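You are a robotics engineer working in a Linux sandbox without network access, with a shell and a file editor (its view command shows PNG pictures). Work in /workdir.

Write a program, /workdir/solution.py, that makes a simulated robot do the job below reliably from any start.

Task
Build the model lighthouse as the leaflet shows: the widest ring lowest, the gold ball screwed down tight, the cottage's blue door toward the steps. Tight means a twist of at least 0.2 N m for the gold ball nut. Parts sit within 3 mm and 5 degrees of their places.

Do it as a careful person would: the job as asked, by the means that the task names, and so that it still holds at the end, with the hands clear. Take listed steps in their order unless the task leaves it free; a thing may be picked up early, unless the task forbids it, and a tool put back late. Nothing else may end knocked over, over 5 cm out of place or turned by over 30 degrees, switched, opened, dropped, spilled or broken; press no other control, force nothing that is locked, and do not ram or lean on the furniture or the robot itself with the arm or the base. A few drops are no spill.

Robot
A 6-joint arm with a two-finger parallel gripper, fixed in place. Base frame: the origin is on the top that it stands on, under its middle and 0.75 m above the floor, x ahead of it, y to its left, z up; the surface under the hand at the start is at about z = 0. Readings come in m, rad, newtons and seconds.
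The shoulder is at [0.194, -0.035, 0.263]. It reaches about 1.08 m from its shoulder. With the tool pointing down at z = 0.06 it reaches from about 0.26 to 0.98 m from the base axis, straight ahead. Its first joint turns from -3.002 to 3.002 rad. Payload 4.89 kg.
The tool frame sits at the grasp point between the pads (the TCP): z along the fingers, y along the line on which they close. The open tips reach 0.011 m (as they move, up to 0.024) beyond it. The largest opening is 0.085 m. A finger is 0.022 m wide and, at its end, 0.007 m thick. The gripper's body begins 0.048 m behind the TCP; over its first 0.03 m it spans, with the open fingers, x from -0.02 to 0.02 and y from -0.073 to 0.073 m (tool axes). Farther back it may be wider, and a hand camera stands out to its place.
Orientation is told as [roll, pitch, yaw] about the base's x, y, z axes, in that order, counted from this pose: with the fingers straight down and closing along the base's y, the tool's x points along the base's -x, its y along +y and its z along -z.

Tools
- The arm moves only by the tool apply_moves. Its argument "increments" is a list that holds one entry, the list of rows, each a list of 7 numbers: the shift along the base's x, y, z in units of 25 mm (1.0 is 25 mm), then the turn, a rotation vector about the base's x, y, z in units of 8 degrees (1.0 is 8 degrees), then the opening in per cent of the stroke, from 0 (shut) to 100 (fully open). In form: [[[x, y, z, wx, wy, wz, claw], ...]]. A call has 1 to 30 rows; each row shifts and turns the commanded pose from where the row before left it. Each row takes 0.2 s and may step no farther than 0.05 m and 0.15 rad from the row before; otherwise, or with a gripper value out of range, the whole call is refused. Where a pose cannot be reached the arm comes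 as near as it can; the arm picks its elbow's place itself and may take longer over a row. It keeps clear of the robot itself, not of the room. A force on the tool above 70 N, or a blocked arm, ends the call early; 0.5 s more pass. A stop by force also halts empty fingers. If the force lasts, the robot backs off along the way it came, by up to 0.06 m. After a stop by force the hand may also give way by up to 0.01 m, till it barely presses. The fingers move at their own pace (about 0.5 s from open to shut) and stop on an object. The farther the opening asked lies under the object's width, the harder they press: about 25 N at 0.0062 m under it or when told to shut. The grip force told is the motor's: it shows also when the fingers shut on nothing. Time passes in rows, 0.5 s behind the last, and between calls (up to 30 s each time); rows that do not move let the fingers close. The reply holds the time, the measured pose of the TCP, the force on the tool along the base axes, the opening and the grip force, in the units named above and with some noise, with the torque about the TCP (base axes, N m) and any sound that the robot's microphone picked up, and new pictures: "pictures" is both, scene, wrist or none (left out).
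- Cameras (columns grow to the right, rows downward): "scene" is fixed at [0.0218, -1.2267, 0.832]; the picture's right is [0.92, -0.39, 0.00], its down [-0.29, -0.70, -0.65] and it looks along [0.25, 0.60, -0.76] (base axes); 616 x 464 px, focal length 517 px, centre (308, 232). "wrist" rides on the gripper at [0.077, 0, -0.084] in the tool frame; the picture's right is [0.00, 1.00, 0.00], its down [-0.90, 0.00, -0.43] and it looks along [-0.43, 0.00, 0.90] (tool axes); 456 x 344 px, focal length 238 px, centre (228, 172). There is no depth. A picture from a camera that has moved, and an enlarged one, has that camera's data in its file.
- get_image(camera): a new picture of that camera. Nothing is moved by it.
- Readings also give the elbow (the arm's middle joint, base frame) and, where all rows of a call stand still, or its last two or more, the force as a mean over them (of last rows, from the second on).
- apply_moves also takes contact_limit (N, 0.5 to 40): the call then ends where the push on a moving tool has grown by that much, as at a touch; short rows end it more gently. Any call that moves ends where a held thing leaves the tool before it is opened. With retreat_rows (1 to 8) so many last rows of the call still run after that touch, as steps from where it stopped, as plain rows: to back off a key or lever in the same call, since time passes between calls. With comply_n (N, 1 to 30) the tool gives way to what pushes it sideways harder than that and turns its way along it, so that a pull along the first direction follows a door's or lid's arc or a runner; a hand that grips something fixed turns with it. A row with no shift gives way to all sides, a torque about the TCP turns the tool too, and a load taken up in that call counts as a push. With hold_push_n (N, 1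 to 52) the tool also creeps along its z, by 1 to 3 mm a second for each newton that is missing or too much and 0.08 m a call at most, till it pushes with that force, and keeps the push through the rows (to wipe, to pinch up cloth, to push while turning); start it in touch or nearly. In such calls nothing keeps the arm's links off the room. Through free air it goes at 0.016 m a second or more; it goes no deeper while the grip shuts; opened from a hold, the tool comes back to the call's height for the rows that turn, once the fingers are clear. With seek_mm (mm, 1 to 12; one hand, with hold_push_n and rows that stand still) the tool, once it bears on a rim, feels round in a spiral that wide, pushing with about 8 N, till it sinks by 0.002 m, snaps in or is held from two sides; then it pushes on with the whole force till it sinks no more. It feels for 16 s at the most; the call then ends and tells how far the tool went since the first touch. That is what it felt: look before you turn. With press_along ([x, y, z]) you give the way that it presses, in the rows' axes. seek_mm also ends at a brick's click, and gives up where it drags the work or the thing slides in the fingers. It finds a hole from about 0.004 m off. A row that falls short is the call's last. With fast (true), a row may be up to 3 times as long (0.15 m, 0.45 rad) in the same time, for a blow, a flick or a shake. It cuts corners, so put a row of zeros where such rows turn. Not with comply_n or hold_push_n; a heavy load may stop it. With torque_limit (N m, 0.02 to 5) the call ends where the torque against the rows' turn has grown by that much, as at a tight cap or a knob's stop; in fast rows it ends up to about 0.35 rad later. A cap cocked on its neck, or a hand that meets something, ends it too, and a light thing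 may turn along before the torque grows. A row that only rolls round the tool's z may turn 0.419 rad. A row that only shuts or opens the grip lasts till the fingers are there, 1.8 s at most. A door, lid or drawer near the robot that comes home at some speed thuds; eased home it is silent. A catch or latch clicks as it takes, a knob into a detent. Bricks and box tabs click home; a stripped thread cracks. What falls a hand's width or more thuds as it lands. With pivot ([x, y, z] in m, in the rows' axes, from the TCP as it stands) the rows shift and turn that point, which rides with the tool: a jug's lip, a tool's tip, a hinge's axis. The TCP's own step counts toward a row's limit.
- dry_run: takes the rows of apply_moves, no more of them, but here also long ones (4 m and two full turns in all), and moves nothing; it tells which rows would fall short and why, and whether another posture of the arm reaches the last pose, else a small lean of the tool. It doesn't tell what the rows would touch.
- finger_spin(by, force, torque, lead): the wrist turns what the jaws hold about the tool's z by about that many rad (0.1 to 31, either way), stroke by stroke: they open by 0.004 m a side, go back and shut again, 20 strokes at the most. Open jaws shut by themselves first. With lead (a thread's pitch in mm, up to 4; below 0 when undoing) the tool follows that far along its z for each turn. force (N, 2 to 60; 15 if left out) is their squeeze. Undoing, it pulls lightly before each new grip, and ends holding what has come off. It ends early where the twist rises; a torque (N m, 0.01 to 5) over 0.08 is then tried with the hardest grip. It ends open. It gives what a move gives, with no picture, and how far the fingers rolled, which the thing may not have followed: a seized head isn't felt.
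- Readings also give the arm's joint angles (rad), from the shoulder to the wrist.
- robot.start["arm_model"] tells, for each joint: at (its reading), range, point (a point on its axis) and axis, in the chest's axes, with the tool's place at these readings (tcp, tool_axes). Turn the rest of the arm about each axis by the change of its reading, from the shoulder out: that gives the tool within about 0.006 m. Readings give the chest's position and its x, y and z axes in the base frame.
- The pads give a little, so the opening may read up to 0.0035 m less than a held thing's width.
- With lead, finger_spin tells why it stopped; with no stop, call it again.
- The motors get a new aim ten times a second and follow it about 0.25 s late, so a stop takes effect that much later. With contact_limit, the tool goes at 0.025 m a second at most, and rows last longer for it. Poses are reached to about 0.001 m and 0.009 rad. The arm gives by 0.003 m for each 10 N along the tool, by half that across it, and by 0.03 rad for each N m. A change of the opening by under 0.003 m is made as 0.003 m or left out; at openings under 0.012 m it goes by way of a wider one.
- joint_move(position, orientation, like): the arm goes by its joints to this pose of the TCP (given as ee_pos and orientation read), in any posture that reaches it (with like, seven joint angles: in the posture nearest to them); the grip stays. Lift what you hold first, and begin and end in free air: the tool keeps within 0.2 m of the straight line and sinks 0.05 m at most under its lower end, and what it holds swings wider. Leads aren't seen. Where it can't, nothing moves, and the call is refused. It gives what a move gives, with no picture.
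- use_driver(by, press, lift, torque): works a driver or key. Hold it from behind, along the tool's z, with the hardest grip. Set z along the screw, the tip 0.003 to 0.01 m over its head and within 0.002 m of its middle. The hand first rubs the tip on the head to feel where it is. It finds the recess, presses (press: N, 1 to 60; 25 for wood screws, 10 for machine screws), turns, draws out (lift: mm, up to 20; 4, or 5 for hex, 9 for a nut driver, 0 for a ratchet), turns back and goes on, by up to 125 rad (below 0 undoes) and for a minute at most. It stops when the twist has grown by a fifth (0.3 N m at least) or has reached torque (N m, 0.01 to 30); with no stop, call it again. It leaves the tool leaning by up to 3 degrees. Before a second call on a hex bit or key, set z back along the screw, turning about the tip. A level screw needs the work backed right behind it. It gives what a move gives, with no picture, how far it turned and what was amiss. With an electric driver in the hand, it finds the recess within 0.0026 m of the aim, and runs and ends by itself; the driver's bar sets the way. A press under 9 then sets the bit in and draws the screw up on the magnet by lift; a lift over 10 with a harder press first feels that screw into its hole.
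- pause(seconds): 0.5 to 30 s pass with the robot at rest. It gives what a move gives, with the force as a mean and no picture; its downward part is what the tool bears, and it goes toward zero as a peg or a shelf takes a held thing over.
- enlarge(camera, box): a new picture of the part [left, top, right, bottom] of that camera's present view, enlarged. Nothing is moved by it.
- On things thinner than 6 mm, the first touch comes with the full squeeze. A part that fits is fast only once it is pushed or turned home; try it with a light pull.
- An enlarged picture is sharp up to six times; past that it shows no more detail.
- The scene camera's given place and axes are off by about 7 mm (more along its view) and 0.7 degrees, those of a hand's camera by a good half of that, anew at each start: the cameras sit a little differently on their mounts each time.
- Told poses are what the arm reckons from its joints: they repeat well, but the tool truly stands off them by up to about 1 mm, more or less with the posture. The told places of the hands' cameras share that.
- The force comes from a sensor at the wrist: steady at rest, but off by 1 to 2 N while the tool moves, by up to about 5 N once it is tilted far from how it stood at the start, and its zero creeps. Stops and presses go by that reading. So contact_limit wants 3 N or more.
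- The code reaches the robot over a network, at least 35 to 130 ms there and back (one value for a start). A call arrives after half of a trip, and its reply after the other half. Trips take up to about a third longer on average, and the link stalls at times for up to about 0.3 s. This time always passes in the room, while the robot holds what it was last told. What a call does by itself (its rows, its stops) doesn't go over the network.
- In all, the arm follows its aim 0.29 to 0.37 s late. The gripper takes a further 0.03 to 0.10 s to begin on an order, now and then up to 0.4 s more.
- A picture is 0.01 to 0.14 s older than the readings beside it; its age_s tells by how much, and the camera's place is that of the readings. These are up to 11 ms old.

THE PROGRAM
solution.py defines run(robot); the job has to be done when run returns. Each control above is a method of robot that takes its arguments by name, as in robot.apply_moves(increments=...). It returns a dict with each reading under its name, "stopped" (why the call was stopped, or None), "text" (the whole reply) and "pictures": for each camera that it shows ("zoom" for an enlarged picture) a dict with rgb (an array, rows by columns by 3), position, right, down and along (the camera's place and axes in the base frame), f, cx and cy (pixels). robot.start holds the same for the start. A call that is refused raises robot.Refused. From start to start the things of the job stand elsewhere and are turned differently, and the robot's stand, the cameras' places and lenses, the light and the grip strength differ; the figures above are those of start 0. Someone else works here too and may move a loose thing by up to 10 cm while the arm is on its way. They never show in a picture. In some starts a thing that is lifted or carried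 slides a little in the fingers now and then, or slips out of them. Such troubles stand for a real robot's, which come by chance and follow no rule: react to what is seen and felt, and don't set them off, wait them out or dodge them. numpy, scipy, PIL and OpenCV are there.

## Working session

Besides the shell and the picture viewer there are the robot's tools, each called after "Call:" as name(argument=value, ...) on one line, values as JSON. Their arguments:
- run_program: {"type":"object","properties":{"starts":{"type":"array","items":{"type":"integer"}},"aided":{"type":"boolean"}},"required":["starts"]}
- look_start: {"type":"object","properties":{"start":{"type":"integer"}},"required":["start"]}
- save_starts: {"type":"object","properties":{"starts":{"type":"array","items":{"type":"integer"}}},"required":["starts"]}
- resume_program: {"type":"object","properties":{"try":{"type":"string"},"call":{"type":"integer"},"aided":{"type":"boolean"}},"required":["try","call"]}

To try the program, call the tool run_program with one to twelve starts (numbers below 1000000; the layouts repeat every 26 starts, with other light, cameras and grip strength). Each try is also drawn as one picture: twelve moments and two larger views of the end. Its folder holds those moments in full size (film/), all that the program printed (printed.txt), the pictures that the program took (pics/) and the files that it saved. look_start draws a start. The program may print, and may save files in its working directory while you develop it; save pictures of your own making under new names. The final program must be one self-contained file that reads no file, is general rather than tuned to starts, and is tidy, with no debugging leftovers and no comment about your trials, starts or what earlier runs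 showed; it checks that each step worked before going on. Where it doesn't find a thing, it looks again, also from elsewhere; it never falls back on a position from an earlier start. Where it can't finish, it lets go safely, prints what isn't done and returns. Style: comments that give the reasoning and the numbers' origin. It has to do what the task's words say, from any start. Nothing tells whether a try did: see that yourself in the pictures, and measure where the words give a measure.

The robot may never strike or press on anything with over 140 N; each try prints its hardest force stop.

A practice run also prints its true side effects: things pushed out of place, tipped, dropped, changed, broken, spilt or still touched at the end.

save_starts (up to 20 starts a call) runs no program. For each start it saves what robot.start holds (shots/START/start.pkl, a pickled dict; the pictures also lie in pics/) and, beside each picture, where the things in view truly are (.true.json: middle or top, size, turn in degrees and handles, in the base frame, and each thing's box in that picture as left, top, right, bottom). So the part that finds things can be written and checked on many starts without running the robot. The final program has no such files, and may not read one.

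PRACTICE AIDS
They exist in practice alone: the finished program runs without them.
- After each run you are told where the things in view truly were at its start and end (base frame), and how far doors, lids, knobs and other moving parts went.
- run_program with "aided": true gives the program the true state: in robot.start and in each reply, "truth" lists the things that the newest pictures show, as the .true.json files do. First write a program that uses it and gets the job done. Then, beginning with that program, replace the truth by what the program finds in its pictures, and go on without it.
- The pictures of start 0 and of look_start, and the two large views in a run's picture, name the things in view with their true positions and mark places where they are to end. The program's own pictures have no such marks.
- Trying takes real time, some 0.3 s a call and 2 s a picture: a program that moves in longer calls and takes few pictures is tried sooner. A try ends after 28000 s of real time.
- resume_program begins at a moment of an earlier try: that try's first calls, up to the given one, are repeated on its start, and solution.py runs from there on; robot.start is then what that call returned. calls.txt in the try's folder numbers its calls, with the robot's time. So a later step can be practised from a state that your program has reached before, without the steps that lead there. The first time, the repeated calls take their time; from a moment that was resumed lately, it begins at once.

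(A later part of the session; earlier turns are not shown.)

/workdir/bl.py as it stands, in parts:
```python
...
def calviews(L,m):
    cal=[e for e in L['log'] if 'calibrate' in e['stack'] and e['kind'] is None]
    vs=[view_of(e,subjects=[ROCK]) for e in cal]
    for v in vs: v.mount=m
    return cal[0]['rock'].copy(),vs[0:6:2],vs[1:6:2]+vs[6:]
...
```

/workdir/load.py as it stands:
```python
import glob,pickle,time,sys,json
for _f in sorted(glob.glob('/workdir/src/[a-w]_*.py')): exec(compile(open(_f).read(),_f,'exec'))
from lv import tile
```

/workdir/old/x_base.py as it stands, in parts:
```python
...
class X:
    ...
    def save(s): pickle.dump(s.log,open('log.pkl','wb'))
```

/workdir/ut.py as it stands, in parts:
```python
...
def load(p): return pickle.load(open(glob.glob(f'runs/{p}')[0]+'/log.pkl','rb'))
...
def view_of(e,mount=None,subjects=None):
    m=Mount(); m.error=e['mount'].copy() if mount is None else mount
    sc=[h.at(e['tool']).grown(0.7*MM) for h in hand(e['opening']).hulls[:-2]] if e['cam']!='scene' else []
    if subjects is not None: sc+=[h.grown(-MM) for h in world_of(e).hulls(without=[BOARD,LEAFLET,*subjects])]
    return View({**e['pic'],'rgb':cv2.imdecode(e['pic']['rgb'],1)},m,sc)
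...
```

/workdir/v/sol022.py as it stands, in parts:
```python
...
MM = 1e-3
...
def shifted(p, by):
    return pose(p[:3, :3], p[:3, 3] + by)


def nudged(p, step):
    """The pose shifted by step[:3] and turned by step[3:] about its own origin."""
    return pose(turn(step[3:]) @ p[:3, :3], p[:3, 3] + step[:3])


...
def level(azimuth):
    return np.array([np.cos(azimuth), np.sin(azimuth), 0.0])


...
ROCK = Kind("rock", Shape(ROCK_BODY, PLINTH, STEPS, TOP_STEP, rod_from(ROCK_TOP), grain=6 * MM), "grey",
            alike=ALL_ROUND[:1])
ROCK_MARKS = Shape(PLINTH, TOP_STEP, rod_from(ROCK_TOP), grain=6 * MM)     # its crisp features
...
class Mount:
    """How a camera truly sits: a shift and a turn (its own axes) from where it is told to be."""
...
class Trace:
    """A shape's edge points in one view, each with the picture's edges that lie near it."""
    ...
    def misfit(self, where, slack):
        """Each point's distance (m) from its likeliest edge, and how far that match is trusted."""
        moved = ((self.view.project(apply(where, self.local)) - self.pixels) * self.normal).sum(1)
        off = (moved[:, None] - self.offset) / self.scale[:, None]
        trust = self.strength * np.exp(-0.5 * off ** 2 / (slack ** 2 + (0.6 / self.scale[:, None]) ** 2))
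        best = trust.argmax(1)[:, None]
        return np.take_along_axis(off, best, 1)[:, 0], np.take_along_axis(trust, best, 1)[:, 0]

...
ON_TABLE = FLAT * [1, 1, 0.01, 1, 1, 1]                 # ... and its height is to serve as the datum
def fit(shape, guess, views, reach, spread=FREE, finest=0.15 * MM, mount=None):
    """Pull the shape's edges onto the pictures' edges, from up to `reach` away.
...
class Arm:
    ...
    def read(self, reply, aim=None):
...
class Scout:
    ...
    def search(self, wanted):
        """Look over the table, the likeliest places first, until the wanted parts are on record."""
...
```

```bash
cd /workdir && cat bl.py && cat runs/022_start157/notes.txt && ls runs | tr '\n' ' ' && ls -la runs/022_start157 runs/022_start138
```

```text
exec(open('ut.py').read())
def ba(groups,mount,views_all,use_f=False,zs=0.05*MM,shift=0.6*MM,use_k=False):
    """groups: list of [shape,pose,views]"""
    nG=len(groups); nV=sum(len(g[2]) for g in groups); N=7+6*nG+3*nV
    sigma=np.r_[[4*MM]*3,[0.4*DEG]*3,0.02 if use_f else 1e-7,np.tile([0.02,0.02,zs,1e-4,1e-4,0.5],nG),[shift]*(3*nV)]
    for i,g in enumerate(groups):
        if g[0].round: sigma[7+6*i+5]=1e-4
    guess=[g[1].copy() for g in groups]; sh=np.zeros((nV,3)); fs=0
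    for v in views_all: v.f0=getattr(v,'f0',v.f); v.f=v.f0
    for slack in np.array([2,1.4,1,0.6,0.35,0.2,0.2])*MM:
        tr=[];k=0
        for i,g in enumerate(groups):
            for v in g[2]: tr.append((i,k,Trace(v,g[0],shifted(g[1],sh[k]),2.5*slack))); k+=1
        for it in range(3):
            st=np.r_[mount.error,fs,np.concatenate([step_between(a,g[1]) for a,g in zip(guess,groups)]),sh.ravel()]
            H=np.diag(sigma**-2.); b=st/sigma**2; sc=[]
            for i,k,t in tr:
                if len(t.local)<8: continue
                P=shifted(groups[i][1],sh[k]); off,trust=t.misfit(P,slack); bp,bm=t.slopes(P); sc.append(trust.mean())
                px=t.view.project(apply(P,t.local))-t.view.centre
                R=np.zeros((len(off),N)); R[:,:6]=bm; R[:,6]=(px*t.normal).sum(1)/t.scale; R[:,7+6*i:13+6*i]=bp; o=7+6*nG+3*k; R[:,o:o+3]=bp[:,:3]
                w=trust*min(1,60/len(off))/((slack/2)**2+(0.3/t.scale)**2); H+=R.T@(R*w[:,None]); b+=R.T@(off*w)
            s=-np.linalg.solve(H,b); mount.error=mount.error+s[:6]; fs+=s[6]
            for v in views_all: v.f=v.f0*(1+fs)
            for i,g in enumerate(groups): g[1]=nudged(g[1],s[7+6*i:13+6*i])
            sh+=s[7+6*nG:].reshape(-1,3)
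    return fs,sh,np.sqrt(np.diag(np.linalg.inv(H))[:7]),np.mean(sc)
RN={k.name:n for n,k in NAMES.items()}
def groups_of(L,m,rock=True,parts=True):
    G=[]; T={}
    for e in L['log']:
        for t in e['truth'] or []: T.setdefault(t['name'],t)
    def V(e,sub):
        v=view_of(e,subjects=sub); v.mount=m; v.e=e; return v
    if rock:
        cal=[e for e in L['log'] if 'calibrate' in e['stack'] and e['pic']['f']>600][:8]
        R=next(e['rock'] for e in L['log'] if 'search' in e['stack']).copy(); R[2,3]=0
        G.append([ROCK_MARKS,R,[V(e,[ROCK]) for e in cal]])
    if parts:
      for k in PARTS:
        es=[e for e in L['log'] if e['kind']==k.name and e['zoom'] and ('inspect' in e['stack'] and 'glance' not in e['stack'] or e['stack'][1]=='take')]
        if not es or T[RN[k.name]]['tilt']>1 or k in (NUT,GLASS): continue
        tk=[i for i,e in enumerate(es) if e['stack'][1]=='take']
        es=es[max(tk[0]-2,0):tk[0]+1] if tk else es[-2:]
        P=es[-1]['loose'][k.name]; P=levelled(k,P,(0.008,))
        if P is not None: G.append([k.shape,P,[V(e,[k]) for e in es]])
    return G

def calviews(L,m):
    cal=[e for e in L['log'] if 'calibrate' in e['stack'] and e['kind'] is None]
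    vs=[view_of(e,subjects=[ROCK]) for e in cal]
    for v in vs: v.mount=m
    return cal[0]['rock'].copy(),vs[0:6:2],vs[1:6:2]+vs[6:]
LEVEL=np.array([0.02,0.02,1e-5,1e-4,1e-4,0.5])
from PIL import Image
   #13 TRUTH moved grey model rock [0.099, -0.668, 0.112] -> [0.143, -0.704, 0.112] yaw -136.0 -140.0 tilt 0
calibrated 0.2 [-2.6, 0.7, -0.3, -5.8, 8.9, -4.5] [138.3, -645.4, -0.0] -136.07
003_start2 004_start2 005_start2 006_start2 007_start2 008_start2 009_start27 009_start29 009_start30 009_start38 010_start29 010_start38 011_start38 012_start2 012_start29 012_start38 013_start2 014_start27 014_start29 014_start31 014_start40 015_start52 015_start53 015_start54 015_start55 015_start56 015_start57 015_start58 015_start59 015_start60 015_start61 015_start62 015_start63 016_start55 016_start64 016_start65 016_start66 016_start67 016_start69 016_start70 016_start71 016_start72 016_start73 016_start74 016_start76 017_start78 017_start79 017_start81 017_start90 018_start104 018_start105 018_start107 018_start116 018_start124 018_start125 019_start104 019_start107 019_start124 019_start125 019_start53 019_start65 020_start107 020_start125 020_start56 020_start59 020_start62 020_start63 020_start64 020_start69 020_start70 020_start71 020_start74 020_start76 021_start132 021_start135 021_start136 021_start138 021_start139 021_start144 021_start145 021_start146 021_start153 021_start155 021_start56 021_start63 022_start138 022_start146 022_start155 022_start156 022_start157 022_start159 022_start163 022_start169 022_start176 022_start63 022_start64 022_start70 023_start138 024_start138 025_start138 026_start138 027_start138 runs/022_start138:
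total 1680
drwxr-xr-x   2 agent agent    4096 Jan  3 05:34 .
drwxr-xr-x 104 agent agent    4096 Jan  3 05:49 ..
-rw-r--r--   1 agent agent   21928 Jan  1  1970 calls.txt
-rw-r--r--   1 agent agent 1535003 Jan  1  1970 film.png
-rw-r--r--   1 agent agent   21587 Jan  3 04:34 notes.txt
-rw-r--r--   1 agent agent     255 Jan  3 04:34 printed.txt
-rw-r--r--   1 agent agent  122152 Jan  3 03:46 solution.py

runs/022_start157:
total 4120
drwxr-xr-x   2 agent agent    4096 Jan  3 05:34 .
drwxr-xr-x 104 agent agent    4096 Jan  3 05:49 ..
-rw-r--r--   1 agent agent     553 Jan  1  1970 calls.txt
-rw-r--r--   1 agent agent 1347233 Jan  1  1970 film.png
-rw-r--r--   1 agent agent 2724540 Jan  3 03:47 log.pkl
-rw-r--r--   1 agent agent     189 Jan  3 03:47 notes.txt
-rw-r--r--   1 agent agent     270 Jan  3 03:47 printed.txt
-rw-r--r--   1 agent agent  122152 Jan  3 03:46 solution.py
```

```bash
cd /workdir && cat src/h_search.py src/h_sweep.py src/h_tell.py
```

```text
# ----------------------------------------------------------------------------
# Finding a part's pose from its rough place
# ----------------------------------------------------------------------------

class EdgeMap:
    """How plain an edge is, by place and direction, at a grain of `cell` metres near the point."""

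    DIRECTIONS = 8

    def __init__(self, view, point, cell):
        self.view = view
        shrink = min(1.0, 1 / (cell * view.scale(point)))
        size = np.maximum(np.round(view.size * shrink).astype(int), 8)
        self.shrink = size / view.size
        small = cv2.GaussianBlur(cv2.resize(view.tone, tuple(size), interpolation=cv2.INTER_AREA), (0, 0), 0.6)
        gx, gy = cv2.Sobel(small, -1, 1, 0, scale=1 / 8), cv2.Sobel(small, -1, 0, 1, scale=1 / 8)
        xx, xy, yy = (gx * gx).sum(2), (gx * gy).sum(2), (gy * gy).sum(2)
        planes = []
        for a in np.arange(self.DIRECTIONS) * np.pi / self.DIRECTIONS:
            c, s = np.cos(a), np.sin(a)
            across = np.sqrt(np.abs(c * c * xx + 2 * c * s * xy + s * s * yy))
            along = np.sqrt(np.abs(s * s * xx - 2 * c * s * xy + c * c * yy))
            strength = np.clip((across - 1.7 * along - 1.5) / 8, 0, 1).astype(np.float32)
            planes.append(np.pad(cv2.GaussianBlur(strength, (0, 0), 0.8), 1))
        self.planes = np.array(planes)

    def scores(self, shape, where, offsets, most=90):
        """The sum of the edge strength under the shape's edges for each offset, and their count."""
        view = self.view
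        local, tangent = shape.edges(apply(inverse(where), view.eye[:3, 3]), most)
        points = apply(where, local)
        seen = view.frames(view.project(points)) & ~view.blocked(points)
        points, tangent = points[seen], tangent[seen] @ where[:3, :3].T
        pixels, middle = view.project(points), apply(where, shape.middle)
        along = view.project(points + MM * tangent) - pixels
        plane = np.round(np.arctan2(along[:, 0], -along[:, 1]) / np.pi * self.DIRECTIONS).astype(int)
        moved = pixels[:, None] + (view.project(middle + offsets) - view.project(middle))
        cells = np.clip((moved + 0.5) * self.shrink + 1, 0, np.array(self.planes.shape[:0:-1]) - 1).astype(int)
        return self.planes[plane[:, None] % self.DIRECTIONS, cells[..., 1], cells[..., 0]].sum(0), len(points)


def slide(shape, where, maps, span, step, lifts):
    """The best (score, pose) among level shifts of up to `span`, at each of these heights."""
    steps = np.arange(-round(span / step), round(span / step) + 1) * step
    offsets = np.array(box(steps, steps, lifts))
    sums, counts = zip(*[edges.scores(shape, where, offsets) for edges in maps])
    scores = sum(sums) / max(sum(counts), 30)
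    return scores.max(), shifted(where, offsets[scores.argmax()])


TIPS = [turn(tilt * level(a)) for tilt, count in ((11 * DEG, 6), (21 * DEG, 10), (30 * DEG, 14))
        for a in np.arange(count) * 2 * np.pi / count]


def rough_poses(kind, spot, views, span, floors):
    """Likely (score, pose) of the part near the spot, the best first.

    It lies on one of its sides, on one of the floors; over a board's edge it tips by up to 30 degrees."""
    maps = [EdgeMap(view, spot, 1.5 * MM) for view in views]
    level_ones = []
    for rest in kind.rests:
        spins = 1 if kind.round and abs(rest[2]) > 0.99 else 24 if kind.round else 36
        for a in np.arange(spins) * 2 * np.pi / spins:
            where = kind.resting(turn(a * UP) @ swing(rest, -UP), spot)
            level_ones.append(slide(kind.shape, where, maps, span, 1.5 * MM, floors))
    level_ones.sort(key=lambda found: -found[0])
    out = list(level_ones)
    # Tipped, a part matches its level picture poorly, so the upright pose is always tried.
    upright = [found for found in level_ones if found[1][2, 2] > 0.99]
    for _, where in distinct(kind, level_ones[:1] + upright, 2):
        for tip in TIPS:
            tipped = kind.resting(tip @ where[:3, :3], apply(where, kind.shape.middle), min(floors))
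            out.append(slide(kind.shape, tipped, maps, 9 * MM, 1.5 * MM, (0, 3 * MM)))
    return sorted(out, key=lambda found: -found[0])


def look_alike(kind, a, b, apart):
    """Whether two poses of a part are near enough for a fit to go from one to the other."""
    middle = kind.shape.middle
    axes = (2,) if kind.round else (0, 2)
    # Turned end for end, the cottage, its roof, the lens and the glass have the same edges.
    same = [(a[:3, k] @ b[:3, k]) for k in axes]
    same = [abs(c) if k == 0 or kind in (LENS, GLASS, COTTAGE) else c for c, k in zip(same, axes)]
    return np.linalg.norm(apply(a, middle) - apply(b, middle)) < 3 * MM and min(same) > np.cos(apart)


def distinct(kind, candidates, count, apart=9 * DEG):
    out = []
    for candidate in candidates:
        if len(out) < count and not any(look_alike(kind, candidate[1], other[1], apart) for other in out):
            out.append(candidate)
    return out


def levelled(kind, where, floors):
    """The nearest pose in which the part lies flat on one of its sides, or None if it is tipped."""
    down = -where[2, :3]
    if kind.round:
        rests = kind.rests @ turn(heading(down) * UP).T
    else:
        rests = np.vstack([kind.rests @ alike[:3, :3].T for alike in kind.alike])
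    rest = rests[np.argmax(rests @ down)]
    if angle(rest, down) > (20 if kind is NUT and rest[2] < -0.99 else 6) * DEG:
        return None
    rot = swing(where[:3, :3] @ rest, -UP) @ where[:3, :3]
    middle = apply(where, kind.shape.middle)
    return min((kind.resting(rot, middle, floor) for floor in floors),
               key=lambda flat: abs(apply(flat, kind.shape.middle)[2] - middle[2]))


def polish(kind, where, views, reach, floors, finest=0.15 * MM):
    """Fit freely; then take the level pose instead if it explains the pictures about as well."""
    found = fit(kind.shape, where, views, reach, finest=finest)
    flat = levelled(kind, found.pose, floors)
    if flat is not None:
        flat = fit(kind.shape, flat, views, max(1.5 * MM, 3 * finest), FLAT, finest)
        flat.score += 0.04
        found = best_fit([found, flat])
    lowest = apply(found.pose, kind.shape.outer)[:, 2].min()
    if not min(floors) - 3 * MM < lowest < max(floors) + 4 * MM:
        found.score *= 0.6
    return found


def find_pose(kind, spot, views, span, floors, tries=5, finest=0.15 * MM):
    candidates = rough_poses(kind, spot, views, span, floors)
    upright = [candidate for candidate in candidates if candidate[1][2, 2] > 0.99]
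    return best_fit(polish(kind, where, views, 3 * MM, floors, finest)
                    for _, where in distinct(kind, upright[:1] + candidates, tries))


AXES = [np.sin(tilt) * level(a) + np.cos(tilt) * UP for tilt in np.arange(13) * 15 * DEG
        for a in np.linspace(0, 2 * np.pi, max(1, round(24 * np.sin(tilt))), endpoint=False)]


def find_collar(where, views, floors):
    """The nut's attitude shows only by its small collar, so every axis is tried at a fine grain.

    Its round outline fits any attitude fairly well. So the length of edge that a pose explains
    is counted, not its share, less the 0.3 of it that a pose explains by chance."""
    middle, cell = middle_of(NUT, where), 0.7 * MM
    maps = [EdgeMap(view, middle, cell) for view in views]
    offsets = cell * np.array(box(range(-6, 7), range(-6, 7), (0,)))
    candidates = []
    for rot in (swing(UP, axis) for axis in AXES):
        start = pose(rot, middle - rot @ NUT.shape.middle)
        # At this grain the views do not agree on the place, so each is matched by itself.
        matches = [edges.scores(NUT.shape, start, offsets, most=None) for edges in maps]
        candidates.append((sum(sums.max() - 0.3 * count for sums, count in matches),
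                           shifted(start, np.mean([offsets[sums.argmax()] for sums, _ in matches], axis=0))))
    chosen = distinct(NUT, candidates[:1] + sorted(candidates, key=lambda found: -found[0]), 12, 20 * DEG)
    return max((polish(NUT, start, views, 3 * MM, floors) for _, start in [(0, where)] + chosen),
               key=lambda one: one.count * (one.score - 0.3))


def squared_up(kind, where):
    """A round part's pose with its y axis level, so that one of its grips closes level."""
    if not kind.round:
        return where
    z = where[:3, 2]
    y = unit(np.cross(UP, z if abs(z[2]) < 0.9995 else where[:3, 3] - SHOULDER))
    y = unit(y - (y @ z) * z)
    return pose(np.c_[np.cross(y, z), y, z], where[:3, 3])


# ----------------------------------------------------------------------------
# Finding the large things (rock, boards, leaflet) anywhere on the table
# ----------------------------------------------------------------------------

def paleness(rgb):
    """Blue over red: about 0.25 on the table, 0.45 on a board, and 0.7 to 1 on grey and white."""
    return np.minimum(rgb[..., 2] / np.maximum(rgb[..., 0], 40), 0.75)


def wood_paleness(rgb):
    pale = paleness(rgb)
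    return np.where((pale < 0.65) & (rgb[..., 1] > 0.55 * rgb[..., 0]), pale, np.nan)


def printed_paper(rgb):
    """1 where a bright pale sheet bears print. The wall has no print, and the floor is darker."""
    grey = rgb.mean(2)
    paper = (paleness(rgb) > 0.65) & (grey > 0.75 * np.percentile(rgb[..., 0], 90))
    ink = cv2.morphologyEx(grey, cv2.MORPH_BLACKHAT, np.ones((9, 9), np.uint8)) > 0.25 * grey
    sheet = cv2.morphologyEx(paper.astype(np.uint8), cv2.MORPH_CLOSE, np.ones((15, 15), np.uint8))
    return sheet * np.minimum(cv2.blur((ink * sheet).astype(np.float32), (41, 41)) / 0.05, 1)


def rim_pairs(corners, width):
    """Pairs of points, one just inside and one just outside, round an anticlockwise outline (mm)."""
    pairs = []
    for a, b in loop(np.array(corners) * MM):
        out = unit(np.cross(b - a, UP))
        pairs += [(point - width * out, point + width * out) for point in line_points(a, b, 0.025)]
    return np.array(pairs)


def leaflet_pairs():
    """Along its foot and up both sides, and from its face to the table in front."""
    rise = np.array([191, 0, 266]) / 266
    face = [(z * rise + y * EY, -18 * EX + y * EY) for y in np.linspace(-190, 190, 12) for z in (20, 80)]
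    sides = [(z * rise + s * 190 * EY, z * rise + s * 232 * EY) for s in (-1, 1) for z in range(20, 180, 20)]
    return np.array(face + sides) * MM


class Landmark:
    """A large thing, known by how much more of some `measure` it shows than what lies round it."""

    def __init__(self, kind, pairs, measure, contrast, least_edges):
        self.kind, self.pairs, self.measure = kind, pairs, measure
        self.contrast, self.least_edges = contrast, least_edges

    def find(self, views, centre, count):
        """The poses of up to `count` of it. A true one shows 0.7 or more of the full contrast."""
        fits = [self.refit(where, views) for score, where in itertools.islice(self.sweep(views, centre), 3)
                if score > 0.62]
        if count == 1:
            fits.sort(key=lambda one: -one.score)
        return [one.pose for one in fits if one.score > self.least_edges][:count]

    def sweep(self, views, centre, half=0.65, cell=6 * MM):
        """Try its outline at every place and turn. Yields the best poses, each well apart from the others."""
        margin = int(np.linalg.norm(self.pairs[..., :2], axis=-1).max() / cell) + 2
        count = 2 * int(half / cell) + 1
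        steps = (np.arange(count + 2 * margin) - margin - count // 2) * cell
        grid = np.stack(np.broadcast_arrays(centre[0] + steps[:, None], centre[1] + steps, 0), -1)
        images = [self.measure(view.rgb).astype(np.float32) / self.contrast for view in views]

        @functools.lru_cache(None)
        def layer(height):
            total, number = 0, 0
            for view, image in zip(views, images):
                pixels = view.project(grid + height * UP).astype(np.float32)
                value = cv2.remap(image, pixels, None, cv2.INTER_LINEAR)
                seen = view.shows(pixels) & ~np.isnan(value)
                total, number = total + np.where(seen, value, 0), number + seen
            return (np.where(number > 0, total, np.nan) / np.maximum(number, 1)).astype(np.float32)

        def under(point):
            i, j = np.round(point[:2] / cell).astype(int) + margin
            return layer(round(point[2], 2))[i:i + count, j:j + count]

        turns = np.arange(0, 360 // len(self.kind.alike), 4) * DEG
        scores = np.array([sum(np.nan_to_num(np.clip(under(inner) - under(outer), -1, 1))
                               for inner, outer in self.pairs @ turn(a * UP).T) for a in turns]) / len(self.pairs)
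        while scores.max() > 0.2:
            k, i, j = np.unravel_index(scores.argmax(), scores.shape)
            yield float(scores.max()), pose(turn(turns[k] * UP), grid[i + margin, j + margin])
            apart = np.abs(wrap((turns - turns[k]) * len(self.kind.alike))) > 45 * DEG
            scores[~apart, max(i - 10, 0):i + 11, max(j - 10, 0):j + 11] = 0

    def refit(self, where, views):
        """Fit its edges, starting from a few poses round this rough one."""
        middle = apply(where, self.kind.shape.middle)
        starts = [turned_about(where, middle, a * DEG * UP) for a in (0, -4, 4, -9, 9)]
        starts += [shifted(where, 0.018 * side * where[:3, 1]) for side in (-1, 1)]
        return best_fit(fit(self.kind.shape, start, views, 9 * MM, ON_TABLE, 1.5 * MM) for start in starts)


ROCK_SIGN = Landmark(ROCK, rim_pairs(ROCK_BODY.corners[ROCK_BODY.corners[:, 2] == 0] / MM + 10 * UP, 12 * MM),
                     paleness, 0.35, 0.3)
BOARD_SIGN = Landmark(BOARD, rim_pairs([(-130, -90, 8), (130, -90, 8), (130, 90, 8), (-130, 90, 8)], 10 * MM),
                      wood_paleness, 0.12, 0.0)
LEAFLET_SIGN = Landmark(LEAFLET, leaflet_pairs(), printed_paper, 0.8, 0.3)


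# ----------------------------------------------------------------------------
# Noticing the small parts, and telling which is which
# ----------------------------------------------------------------------------

# The ranges of green over red, blue over red, and red against the wood round it. They are taken
# with the rock as neutral grey, and leave room for glare and shade.
COLOURS = {"white": ((0.83, 1.2), (0.68, 1.4), (0.55, 9)), "red": ((0, 0.52), (0, 0.5), (0.35, 9)),
           "brick": ((0.45, 0.67), (0, 0.48), (0.4, 9)), "dark": ((0.8, 1.4), (0.6, 1.9), (0, 0.5)),
           "yellow": ((0.72, 0.9), (0, 0.3), (0.4, 9)), "gold": ((0.58, 0.745), (0, 0.3), (0.35, 9)),
           "glass": ((0.78, 1.1), (0.5, 1.1), (0.4, 1.1)), "wood": ((0.6, 0.88), (0, 0.68), (0.55, 9))}


def grey_of(rock, views):
    """The colour of the rock's top, relative to its red: the camera's colour cast."""
    points = apply(rock, np.array(box(np.linspace(10, 60, 6), np.linspace(-45, 25, 8), (ROCK_TOP,))) * MM)
    colour = np.median(np.vstack([view.colours(view.project(points)) for view in views]), axis=0)
    return colour / colour[0]


def has_colour(name, colours, view, grey):
    r, g, b = np.moveaxis(colours / grey, -1, 0) + 1
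    measures = (g / r, b / r, r / np.median(view.rgb[::4, ::4, 0]))
    return np.all([(low <= value) & (value <= high) for value, (low, high) in zip(measures, COLOURS[name])], axis=0)


def around(spot, radii):
    return np.array([spot + r * level(a) for r in radii for a in np.arange(0, 2 * np.pi, 0.004 / r)])


def busy_map(view, grid, cell, grey):
    """For each point of a level grid: the plain edges there as a tensor (xx, xy, yy), and whether
    it is white or red, which is all that shows in the middle of a large ring."""
    pixels = view.project(grid)
    top = view.tones(pixels, max(0.6 * cell * view.scale(grid.mean((0, 1))), 0.5))
    gx, gy = cv2.Sobel(top, -1, 1, 0, scale=1 / 8), cv2.Sobel(top, -1, 0, 1, scale=1 / 8)
    tensor = np.stack([(gx * gx).sum(2), (gx * gy).sum(2), (gy * gy).sum(2)], -1)
    power = tensor[..., 0] + tensor[..., 2] + 1e-6
    tensor *= (np.clip((np.sqrt(power) - 5) / 6, 0, 1) / power)[..., None]
    plain = [has_colour(name, view.colours(pixels), view, grey) for name in ("white", "red")]
    return np.dstack([tensor, plain[0] | plain[1]]) * view.shows(pixels)[..., None]


def unexplained_spots(view, world, grey):
    """Yields places where edges run in more than one direction and no known thing accounts for them.

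    The world is asked anew each time, so a part that has been told is not reported twice."""
    cell, count, eye = 1.5 * MM, 480, view.eye[:3, 3]
    steps = (np.arange(count) - count // 2) * cell
    grid = (view.on_level(view.centre * [1, 0.65], BOARD_TOP + MM)
            + np.stack(np.broadcast_arrays(steps[:, None], steps, 0), -1))
    busy = busy_map(view, grid, cell, grey)
    coarse = grid[1::3, 1::3].reshape(-1, 3)

    def fine(mask):
        return np.kron(mask.reshape(count // 3, -1), np.ones((3, 3), bool))

    def hidden(points, hulls):
        return np.any([hull.grown(5 * MM).cuts(points, eye) for hull in hulls], axis=0)

    # Passed over: what is far off or seen at a slant, the boards' rims, and the rock but for its flat top.
    rock = [hull.at(world.rock) for hull in ROCK_HULLS]
    on_rock = hidden(coarse, rock[:1])
    busy[..., 3] *= ~fine(on_rock)
    half_way_down = view.on_level(view.project(coarse), ROCK_TOP * MM) - ROCK_TOP / 2 * MM * UP
    ignored = on_rock & (rock[0].distance(half_way_down) > (1 - ROCK_TOP / 2) * MM)
    ignored |= hidden(coarse, rock[1:]) | (world.beyond_border(coarse) > 0.13) | (unit(eye - coarse)[:, 2] < 0.6)
    for where in world.boards:
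        ignored |= np.abs(beyond_board(where, coarse)) < 5 * MM
    while True:
        free = ~fine(ignored | hidden(coarse, world.hulls(without=[BOARD, ROCK])))
        xx, xy, yy, plain = np.moveaxis(cv2.GaussianBlur(busy * free[..., None], (0, 0), 0.013 / cell), -1, 0)
        # Parts come to 0.12 or more; shadows, glare and wood figure seldom to 0.08.
        notable = free * ((xx + yy) / 2 - np.hypot((xx - yy) / 2, xy) + 0.15 * plain)
        if notable.max() < 0.085:
            return
        peak = grid.reshape(-1, 3)[notable.argmax()]
        ignored |= np.linalg.norm(coarse - peak, axis=1) < 0.022
        spot, ring = view.on_level(view.project(peak), 0.02), around(peak, [0.045])
        ring = ring[~hidden(ring, world.hulls(without=[BOARD])) & view.shows(view.project(ring))]
        on_table = len(ring) < 20 or has_colour("wood", view.colours(view.project(ring)), view, grey).mean() > 0.35
        if on_table and view.shows(view.project(around(spot, [0.033]))).mean() > 0.85:
            yield spot


def covered(view, spots):
    """At which of these spots the search for unexplained ones would have noticed a part."""
    rim = np.array([0.042 * level(a) for a in np.arange(8) * np.pi / 4])
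    return (view.shows(view.project(spots[:, None] + rim)).all(1) & ~view.blocked(spots)
            & (unit(view.eye[:3, 3] - spots)[:, 2] > 0.68))


def colour_of(kind, where, view):
    points = kind.shape.skin[::3]
    points = apply(where, points[~kind.shape.hides(points, apply(inverse(where), view.eye[:3, 3]))])
    return np.median(view.colours(view.project(points)), axis=0)


def identify(kinds, spot, view, floors, grey):
    """Yields each (kind, fit) whose shape and colour can explain an enlarged picture of the spot."""
    near = view.colours(view.project(around(spot, np.arange(4, 30, 4) * MM)))
    for kind in kinds:
        if has_colour(kind.colour, near, view, grey).mean() > 0.04:
            one = find_pose(kind, spot, [view], 21 * MM, floors, tries=8 if kind in (LENS, GLASS) else 3, finest=0.3 * MM)
            if one.seen > 0.5 and has_colour(kind.colour, colour_of(kind, one.pose, view), view, grey):
                yield kind, one
```

```bash
cd /workdir && ls runs/*/log.pkl | wc -l && ls runs/02*/log.pkl runs/019*/log.pkl | tr '\n' ' ' && cat ut.py && cat > x1.py <<'E'
exec(open('bl.py').read())
import glob
for f in sorted(glob.glob('runs/02[0-2]*/log.pkl')):
    name=f.split('/')[1]
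    try: L=load(name)
    except Exception as e: print(name,'bad'); continue
    m=Mount(); R,whole,close=calviews(L,m)
    a=fit(ROCK.shape,R,whole,12*MM,ON_TABLE,0.8*MM,m)
    found=fit(ROCK_MARKS,a.pose,close,2.5*MM,ON_TABLE,mount=m)
    per=[]
    for v,s in zip(close,found.shifts):
        t=Trace(v,ROCK_MARKS,shifted(found.pose,s),0.4*MM); tr=t.misfit(shifted(found.pose,s),0.225*MM)[1]; per.append(round(float(tr.mean()),2))
    print(name,round(a.score,2),round(found.score,2),per,flush=True)
E
OMP_NUM_THREADS=1 timeout 550 python3 -u x1.py
```

```text
67
runs/019_start104/log.pkl runs/019_start107/log.pkl runs/019_start124/log.pkl runs/019_start125/log.pkl runs/019_start53/log.pkl runs/019_start65/log.pkl runs/020_start107/log.pkl runs/020_start125/log.pkl runs/020_start56/log.pkl runs/020_start59/log.pkl runs/020_start62/log.pkl runs/020_start63/log.pkl runs/020_start64/log.pkl runs/020_start69/log.pkl runs/020_start70/log.pkl runs/020_start71/log.pkl runs/020_start74/log.pkl runs/020_start76/log.pkl runs/021_start132/log.pkl runs/021_start135/log.pkl runs/021_start136/log.pkl runs/021_start138/log.pkl runs/021_start139/log.pkl runs/021_start144/log.pkl runs/021_start145/log.pkl runs/021_start146/log.pkl runs/021_start153/log.pkl runs/021_start155/log.pkl runs/021_start56/log.pkl runs/021_start63/log.pkl runs/022_start155/log.pkl runs/022_start156/log.pkl runs/022_start157/log.pkl runs/022_start159/log.pkl runs/022_start163/log.pkl runs/022_start169/log.pkl runs/022_start176/log.pkl runs/022_start63/log.pkl runs/022_start64/log.pkl runs/022_start70/log.pkl exec(open('load.py').read())
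np.set_printoptions(precision=3,suppress=True,linewidth=170)
K={k.name:k for k in PARTS}
NAMES={'widest white tower ring':RINGS[0],'wide red tower ring':RINGS[1],'middle white tower ring':RINGS[2],'narrow red tower ring':RINGS[3],'narrowest white tower ring':RINGS[4],'gallery':GALLERY,'yellow lens':LENS,'lantern glass':GLASS,'round red roof':ROUND_ROOF,'white cottage':COTTAGE,'cottage roof':COTTAGE_ROOF,'gold ball nut':NUT}
def load(p): return pickle.load(open(glob.glob(f'runs/{p}')[0]+'/log.pkl','rb'))
def world_of(e):
    W=World(); W.rock=e['rock']; W.boards=e['boards']; W.leaflet=e['leaflet']; W.loose={K[n]:p for n,p in e['loose'].items()}; W.built=[K[n] for n in e['built']]
    W.held=e['held'] and (K[e['held'][0]],e['held'][1])
    if W.rock is not None and W.leaflet is not None: W.draw_border()
    return W
def view_of(e,mount=None,subjects=None):
    m=Mount(); m.error=e['mount'].copy() if mount is None else mount
    sc=[h.at(e['tool']).grown(0.7*MM) for h in hand(e['opening']).hulls[:-2]] if e['cam']!='scene' else []
    if subjects is not None: sc+=[h.grown(-MM) for h in world_of(e).hulls(without=[BOARD,LEAFLET,*subjects])]
    return View({**e['pic'],'rgb':cv2.imdecode(e['pic']['rgb'],1)},m,sc)
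def tpose(t): return pose(turn(UP*t['yaw']*DEG),[*t['centre'][:2],0])
def truth_of(s):
    T={}
    for f in glob.glob(f'shots/{s%26}/pics/*.true.json'):
        j=json.load(open(f))
        for t in (j if isinstance(j,list) else j['things']): T[t['name']]=t
    return T
class A: pass
def fake_eyes(L,e,W):
    arm=A(); arm.aim=arm.tool=e['tool']; arm.opening=e['opening']; arm.robot=A(); arm.robot.start=L['start']
    def follow(path): arm.aim=arm.tool=path[-1]; arm.path=path
    arm.follow=follow
    return Eyes(arm,W)
def draw(v,shape,where,col=(0,255,0),im=None):
    im=v.rgb.clip(0,255).astype(np.uint8).copy() if im is None else im
    p,_=shape.edges(apply(inverse(where),v.eye[:3,3]))
    for x,y in v.project(apply(where,p)):
        if 0<=x<im.shape[1]-1 and 0<=y<im.shape[0]-1: im[int(round(y)),int(round(x))]=col
    return im
DATA=sorted((p[5:-10] for p in glob.glob('runs/01[56]_start*/truth.pkl')),key=lambda p:int(p[-2:]))
def truth_in(p): return pickle.load(open(f'runs/{p}/truth.pkl','rb'))
def true_leaflet(T):
    t=T['lighthouse leaflet']; return pose(turn(UP*(t['yaw']+90)*DEG),[*t['centre'][:2],0])@pose(None,[-0.0965,0,0])
def true_rock(T): return tpose(T['grey model rock'])@pose(None,[-0.044,0.0176,0])
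def true_boards(T): return [tpose(t)@pose(turn(UP*np.pi/2*(t['size'][0]<0.2))) for n,t in T.items() if 'board' in n]
020_start107 0.62 0.71 [0.64, 0.64, 0.74, 0.73, 0.74, 0.77, 0.75]
020_start125 0.64 0.7 [0.69, 0.76, 0.69, 0.66, 0.63, 0.69, 0.69]
020_start56 0.68 0.79 [0.82, 0.84, 0.72, 0.72, 0.76, 0.84, 0.78]
020_start59 0.62 0.68 [0.77, 0.68, 0.66, 0.72, 0.7, 0.58, 0.78]
020_start62 0.6 0.66 [0.56, 0.59, 0.75, 0.64, 0.73, 0.76, 0.69]
020_start63 0.61 0.75 [0.73, 0.66, 0.8, 0.81, 0.66, 0.81, 0.73]
020_start64 0.67 0.74 [0.77, 0.67, 0.77, 0.8, 0.73, 0.72, 0.72]
020_start69 0.68 0.76 [0.72, 0.63, 0.83, 0.82, 0.68, 0.85, 0.6]
020_start70 0.66 0.72 [0.76, 0.68, 0.69, 0.77, 0.79, 0.72, 0.62]
020_start71 0.65 0.74 [0.77, 0.71, 0.74, 0.75, 0.8, 0.7, 0.75]
020_start74 0.62 0.67 [0.73, 0.63, 0.61, 0.78, 0.69, 0.64, 0.67]
020_start76 0.6 0.65 [0.65, 0.47, 0.73, 0.67, 0.69, 0.74, 0.68]
021_start132 0.64 0.76 [0.83, 0.66, 0.78, 0.79, 0.74, 0.79, 0.65]
021_start135 0.67 0.73 [0.66, 0.74, 0.83, 0.73, 0.64, 0.72, 0.73]
021_start136 0.63 0.73 [0.68, 0.67, 0.7, 0.82, 0.7, 0.8, 0.7]
021_start138 0.64 0.67 [0.63, 0.61, 0.74, 0.67, 0.72, 0.67, 0.62]
021_start139 0.68 0.75 [0.74, 0.77, 0.73, 0.68, 0.76, 0.79, 0.75]
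021_start144 0.61 0.74 [0.82, 0.7, 0.76, 0.8, 0.57, 0.65, 0.69]
021_start145 0.65 0.77 [0.74, 0.7, 0.77, 0.84, 0.71, 0.86, 0.72]
021_start146 0.64 0.73 [0.83, 0.64, 0.7, 0.81, 0.69, 0.69, 0.8]
021_start153 0.62 0.83 [0.86, 0.77, 0.81, 0.89, 0.75, 0.87, 0.63]
021_start155 0.67 0.71 [0.72, 0.69, 0.77, 0.73, 0.73, 0.63, 0.67]
021_start56 0.67 0.78 [0.83, 0.82, 0.71, 0.72, 0.75, 0.85, 0.7]
021_start63 0.61 0.76 [0.75, 0.7, 0.79, 0.83, 0.65, 0.78, 0.76]
022_start155 0.67 0.72 [0.72, 0.7, 0.78, 0.74, 0.82, 0.64, 0.64]
022_start156 0.61 0.75 [0.79, 0.71, 0.75, 0.82, 0.69, 0.69, 0.71]
022_start157 0.25 0.2 [0.66, 0.07, 0.1, 0.11, 0.11, 0.06, 0.16]
022_start159 0.61 0.66 [0.59, 0.6, 0.58, 0.74, 0.75, 0.76, 0.74]
022_start163 0.64 0.72 [0.76, 0.72, 0.76, 0.79, 0.72, 0.56, 0.83]
022_start169 0.64 0.73 [0.69, 0.82, 0.64, 0.69, 0.73, 0.8, 0.67]
022_start176 0.64 0.73 [0.71, 0.7, 0.75, 0.81, 0.75, 0.71, 0.74]
022_start63 0.61 0.75 [0.73, 0.67, 0.79, 0.83, 0.67, 0.79, 0.75]
022_start64 0.66 0.75 [0.78, 0.66, 0.76, 0.81, 0.75, 0.73, 0.74]
022_start70 0.66 0.71 [0.76, 0.68, 0.68, 0.78, 0.8, 0.65, 0.6]
```

```bash
cd /workdir && cat > x2.py <<'E'
import glob,re,numpy as np
for f in sorted(glob.glob('runs/0*/notes.txt')):
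    calls=open(f.replace('notes.txt','calls.txt')).read().split('\n') if glob.glob(f.replace('notes.txt','calls.txt')) else []
    cur=None
    for l in open(f):
        if l.startswith('=='): cur=l[3:20]
        m=re.search(r'#(\d+) TRUTH moved (.*?) \[(.*?)\] -> \[(.*?)\]',l)
        if m:
            a,b=(np.array(eval(m.group(k))) for k in (3,4))
            d=np.linalg.norm(a-b)
            if d>0.015 and (cur is None or 'rock' in m.group(2) or 'board' in m.group(2) or 'leaf' in m.group(2) or abs(a[2]-b[2])<0.002):
                n=int(m.group(1)); c=[c for c in calls if re.match(r'\s*%d\b'%n,c)]
                print(f.split('/')[1],n,m.group(2),round(d*1e3),'dz',round((b-a)[2]*1e3),'|',cur,'|',c[0][:40] if c else '')
E
python3 x2.py | cut -c1-150 | head -90
```

```text
018_start105 92 yellow lens 60 dz 0 | cottage roof call | 92 190.7 s enlarge
018_start116 224 gallery 64 dz 0 | narrow red ring c | 224 428.2 s enlarge
020_start125 401 lantern glass 82 dz 0 | lantern glass cal | 401 748.3 s apply_moves
020_start56 266 narrowest white tower ring 58 dz 0 | narrowest white r | 266 510.4 s apply_moves
021_start135 276 narrow red tower ring 77 dz 0 | narrow red ring c | 276 561.6 s apply_moves
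021_start136 253 gallery 75 dz 0 | narrowest white r | 253 500.8 s enlarge
021_start63 349 lantern glass 90 dz 0 | lantern glass cal | 349 653.4 s apply_moves
022_start146 49 round red roof 86 dz 0 | cottage call 46 t | 49 120.2 s enlarge
022_start156 53 white cottage 30 dz 0 | cottage call 50 t | 53 133.7 s enlarge
022_start157 13 grey model rock 57 dz 0 | None | 13 26.6 s enlarge
022_start163 478 gold ball nut 18 dz -1 | gold ball nut cal | 478 926.4 s apply_moves
022_start70 363 narrowest white tower ring 88 dz 0 | narrowest white r | 363 746.0 s apply_moves
```

```bash
cd /workdir && cat > x3.py <<'E'
exec(open('bl.py').read())
import glob,time
out=[]
rng=np.random.default_rng(0)
for f in sorted(glob.glob('runs/02[12]*/log.pkl')):
    name=f.split('/')[1]
    L=load(name)
    for e in L['log']:
        if e['stack'][0]=='whole' and e['stack'][1]=='glance' and e['pic'].get('rgb') is not None:
            try: v=view_of(e,subjects=[])
            except Exception as ex: continue
            t=time.time()
            a=fit(ROCK.shape,e['rock'],[v],6*MM,ON_TABLE,MM)
            w=nudged(e['rock'],np.r_[0.04*level(rng.uniform(0,6.3)),0,0,rng.normal()*0.1])
            b=fit(ROCK.shape,w,[v],6*MM,ON_TABLE,MM)
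            out.append((a.seen,a.score,b.seen,b.score,len(e['built']),time.time()-t))
out=np.array(out); np.save('v/x3.npy',out); print(len(out),out[:,5].mean())
for lo,hi in ((0,.1),(.1,.2),(.2,.3),(.3,.4),(.4,.6),(.6,1.01)):
    m=(out[:,0]>=lo)&(out[:,0]<hi); n=(out[:,2]>=lo)&(out[:,2]<hi)
    print(lo,m.sum(),np.percentile(out[m,1],[0,2,10,50]) if m.any() else '',n.sum(),np.percentile(out[n,3],[50,90,98,100]) if n.any() else '')
E
OMP_NUM_THREADS=1 timeout 550 python3 -u x3.py
```

```text
404 0.14482175949776527
0 255 [0. 0. 0. 0.] 264 [0.    0.173 0.427 0.659]
0.1 77 [0.241 0.324 0.406 0.536] 53 [0.104 0.217 0.235 0.27 ]
0.2 36 [0.355 0.377 0.422 0.516] 21 [0.129 0.184 0.21  0.227]
0.3 14 [0.437 0.451 0.493 0.518] 20 [0.117 0.245 0.33  0.377]
0.4 18 [0.406 0.419 0.487 0.622] 30 [0.117 0.211 0.315 0.343]
0.6 4 [0.615 0.616 0.617 0.625] 16 [0.132 0.216 0.242 0.25 ]
```

```bash
cd /workdir && grep -n "draw_border\|OVERHANG" src/[a-w]_*.py; grep -n "draw_border" src_bak*/[a-w]_*.py; grep -h "TRUTH moved" runs/018_start105/notes.txt runs/018_start116/notes.txt runs/020_start125/notes.txt runs/020_start56/notes.txt runs/021_start13[56]/notes.txt runs/021_start63/notes.txt runs/022_start70/notes.txt runs/022_start146/notes.txt| cut -c1-150 | head -40
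```

```text
src/f_world.py:13:    OVERHANG = 0.095    # how far the hand may stand out over the border: its half width and 2 cm
src/f_world.py:44:    def draw_border(self):
src/f_world.py:65:        out = within_range(joints) & (self.overhang(tools) < self.OVERHANG)
src/f_world.py:123:        overhang = max(self.OVERHANG, self.overhang(start)) + 0.05      # the way bulges beyond its ends
src/j_scout.py:34:        world.draw_border()
src/j_scout.py:38:        world.draw_border()
src_bak2/f_world.py:39:    def draw_border(self):
src_bak2/j_scout.py:33:        world.draw_border()
src_bak2/j_scout.py:37:        world.draw_border()
src_bak3/f_world.py:39:    def draw_border(self):
src_bak3/j_scout.py:34:        world.draw_border()
src_bak3/j_scout.py:38:        world.draw_border()
src_bak4/f_world.py:44:    def draw_border(self):
src_bak4/j_scout.py:34:        world.draw_border()
src_bak4/j_scout.py:38:        world.draw_border()
   #92 TRUTH moved yellow lens [0.221, -0.947, 0.02] -> [0.167, -0.92, 0.02] yaw 178.0 179.0 tilt 0
   #396 TRUTH moved grey model rock [0.103, -0.669, 0.112] -> [0.108, -0.668, 0.112] yaw -138.0 -138.0 tilt 0
   #401 TRUTH moved grey model rock [0.108, -0.668, 0.112] -> [0.114, -0.666, 0.112] yaw -138.0 -134.0 tilt 0
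   #406 TRUTH moved grey model rock [0.114, -0.666, 0.112] -> [0.118, -0.663, 0.112] yaw -134.0 -135.0 tilt 0
   #496 TRUTH moved grey model rock [0.118, -0.663, 0.112] -> [0.123, -0.658, 0.112] yaw -134.0 -135.0 tilt 0
   #566 TRUTH moved grey model rock [0.123, -0.658, 0.112] -> [0.127, -0.656, 0.112] yaw -135.0 -132.0 tilt 0
   #224 TRUTH moved gallery [0.164, -0.379, 0.016] -> [0.22, -0.348, 0.016] yaw 145.0 152.0 tilt 0
   #1188 TRUTH moved grey model rock [0.095, -0.641, 0.112] -> [0.099, -0.644, 0.112] yaw 134.0 133.0 tilt 0
   #401 TRUTH moved lantern glass [0.256, -0.951, 0.024] -> [0.329, -0.914, 0.024] yaw 22.0 18.0 tilt 0
   #266 TRUTH moved narrowest white tower ring [0.215, -0.226, 0.021] -> [0.239, -0.279, 0.021] yaw -90.0 -89.0 tilt 0
   #276 TRUTH moved narrow red tower ring [0.405, -0.011, 0.021] -> [0.424, -0.086, 0.021] yaw 58.0 67.0 tilt 0
   #253 TRUTH moved gallery [0.3, -0.314, 0.016] -> [0.374, -0.301, 0.016] yaw -90.0 -93.0 tilt 0
   #458 TRUTH moved gold ball nut [0.214, -0.556, 0.228] -> [0.214, -0.556, 0.225] yaw -153.0 -124.0 tilt 0
   #349 TRUTH moved lantern glass [0.185, -0.948, 0.024] -> [0.237, -0.875, 0.024] yaw 86.0 81.0 tilt 0
   #430 TRUTH moved round red roof [0.277, -0.362, 0.027] -> [0.276, -0.362, 0.019] yaw -46.0 -45.0 tilt 0
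   #363 TRUTH moved narrowest white tower ring [0.468, 0.078, 0.021] -> [0.407, 0.014, 0.021] yaw -117.0 -114.0 tilt 0
   #49 TRUTH moved round red roof [0.309, -0.845, 0.019] -> [0.303, -0.931, 0.019] yaw 116.0 123.0 tilt 0
   #394 TRUTH moved round red roof [0.309, -0.652, 0.062] -> [0.356, -0.768, 0.011] yaw 157.0 85.0 tilt 180
   #432 TRUTH moved round red roof [0.412, -0.485, 0.014] -> [0.416, -0.483, 0.015] yaw -167.0 -166.0 tilt 137
   #433 TRUTH moved round red roof [0.416, -0.483, 0.015] -> [0.407, -0.491, 0.015] yaw -166.0 -180.0 tilt 137
   #768 TRUTH moved round red roof [0.413, -0.485, 0.014] -> [0.408, -0.485, 0.014] yaw 166.0 164.0 tilt 136
```

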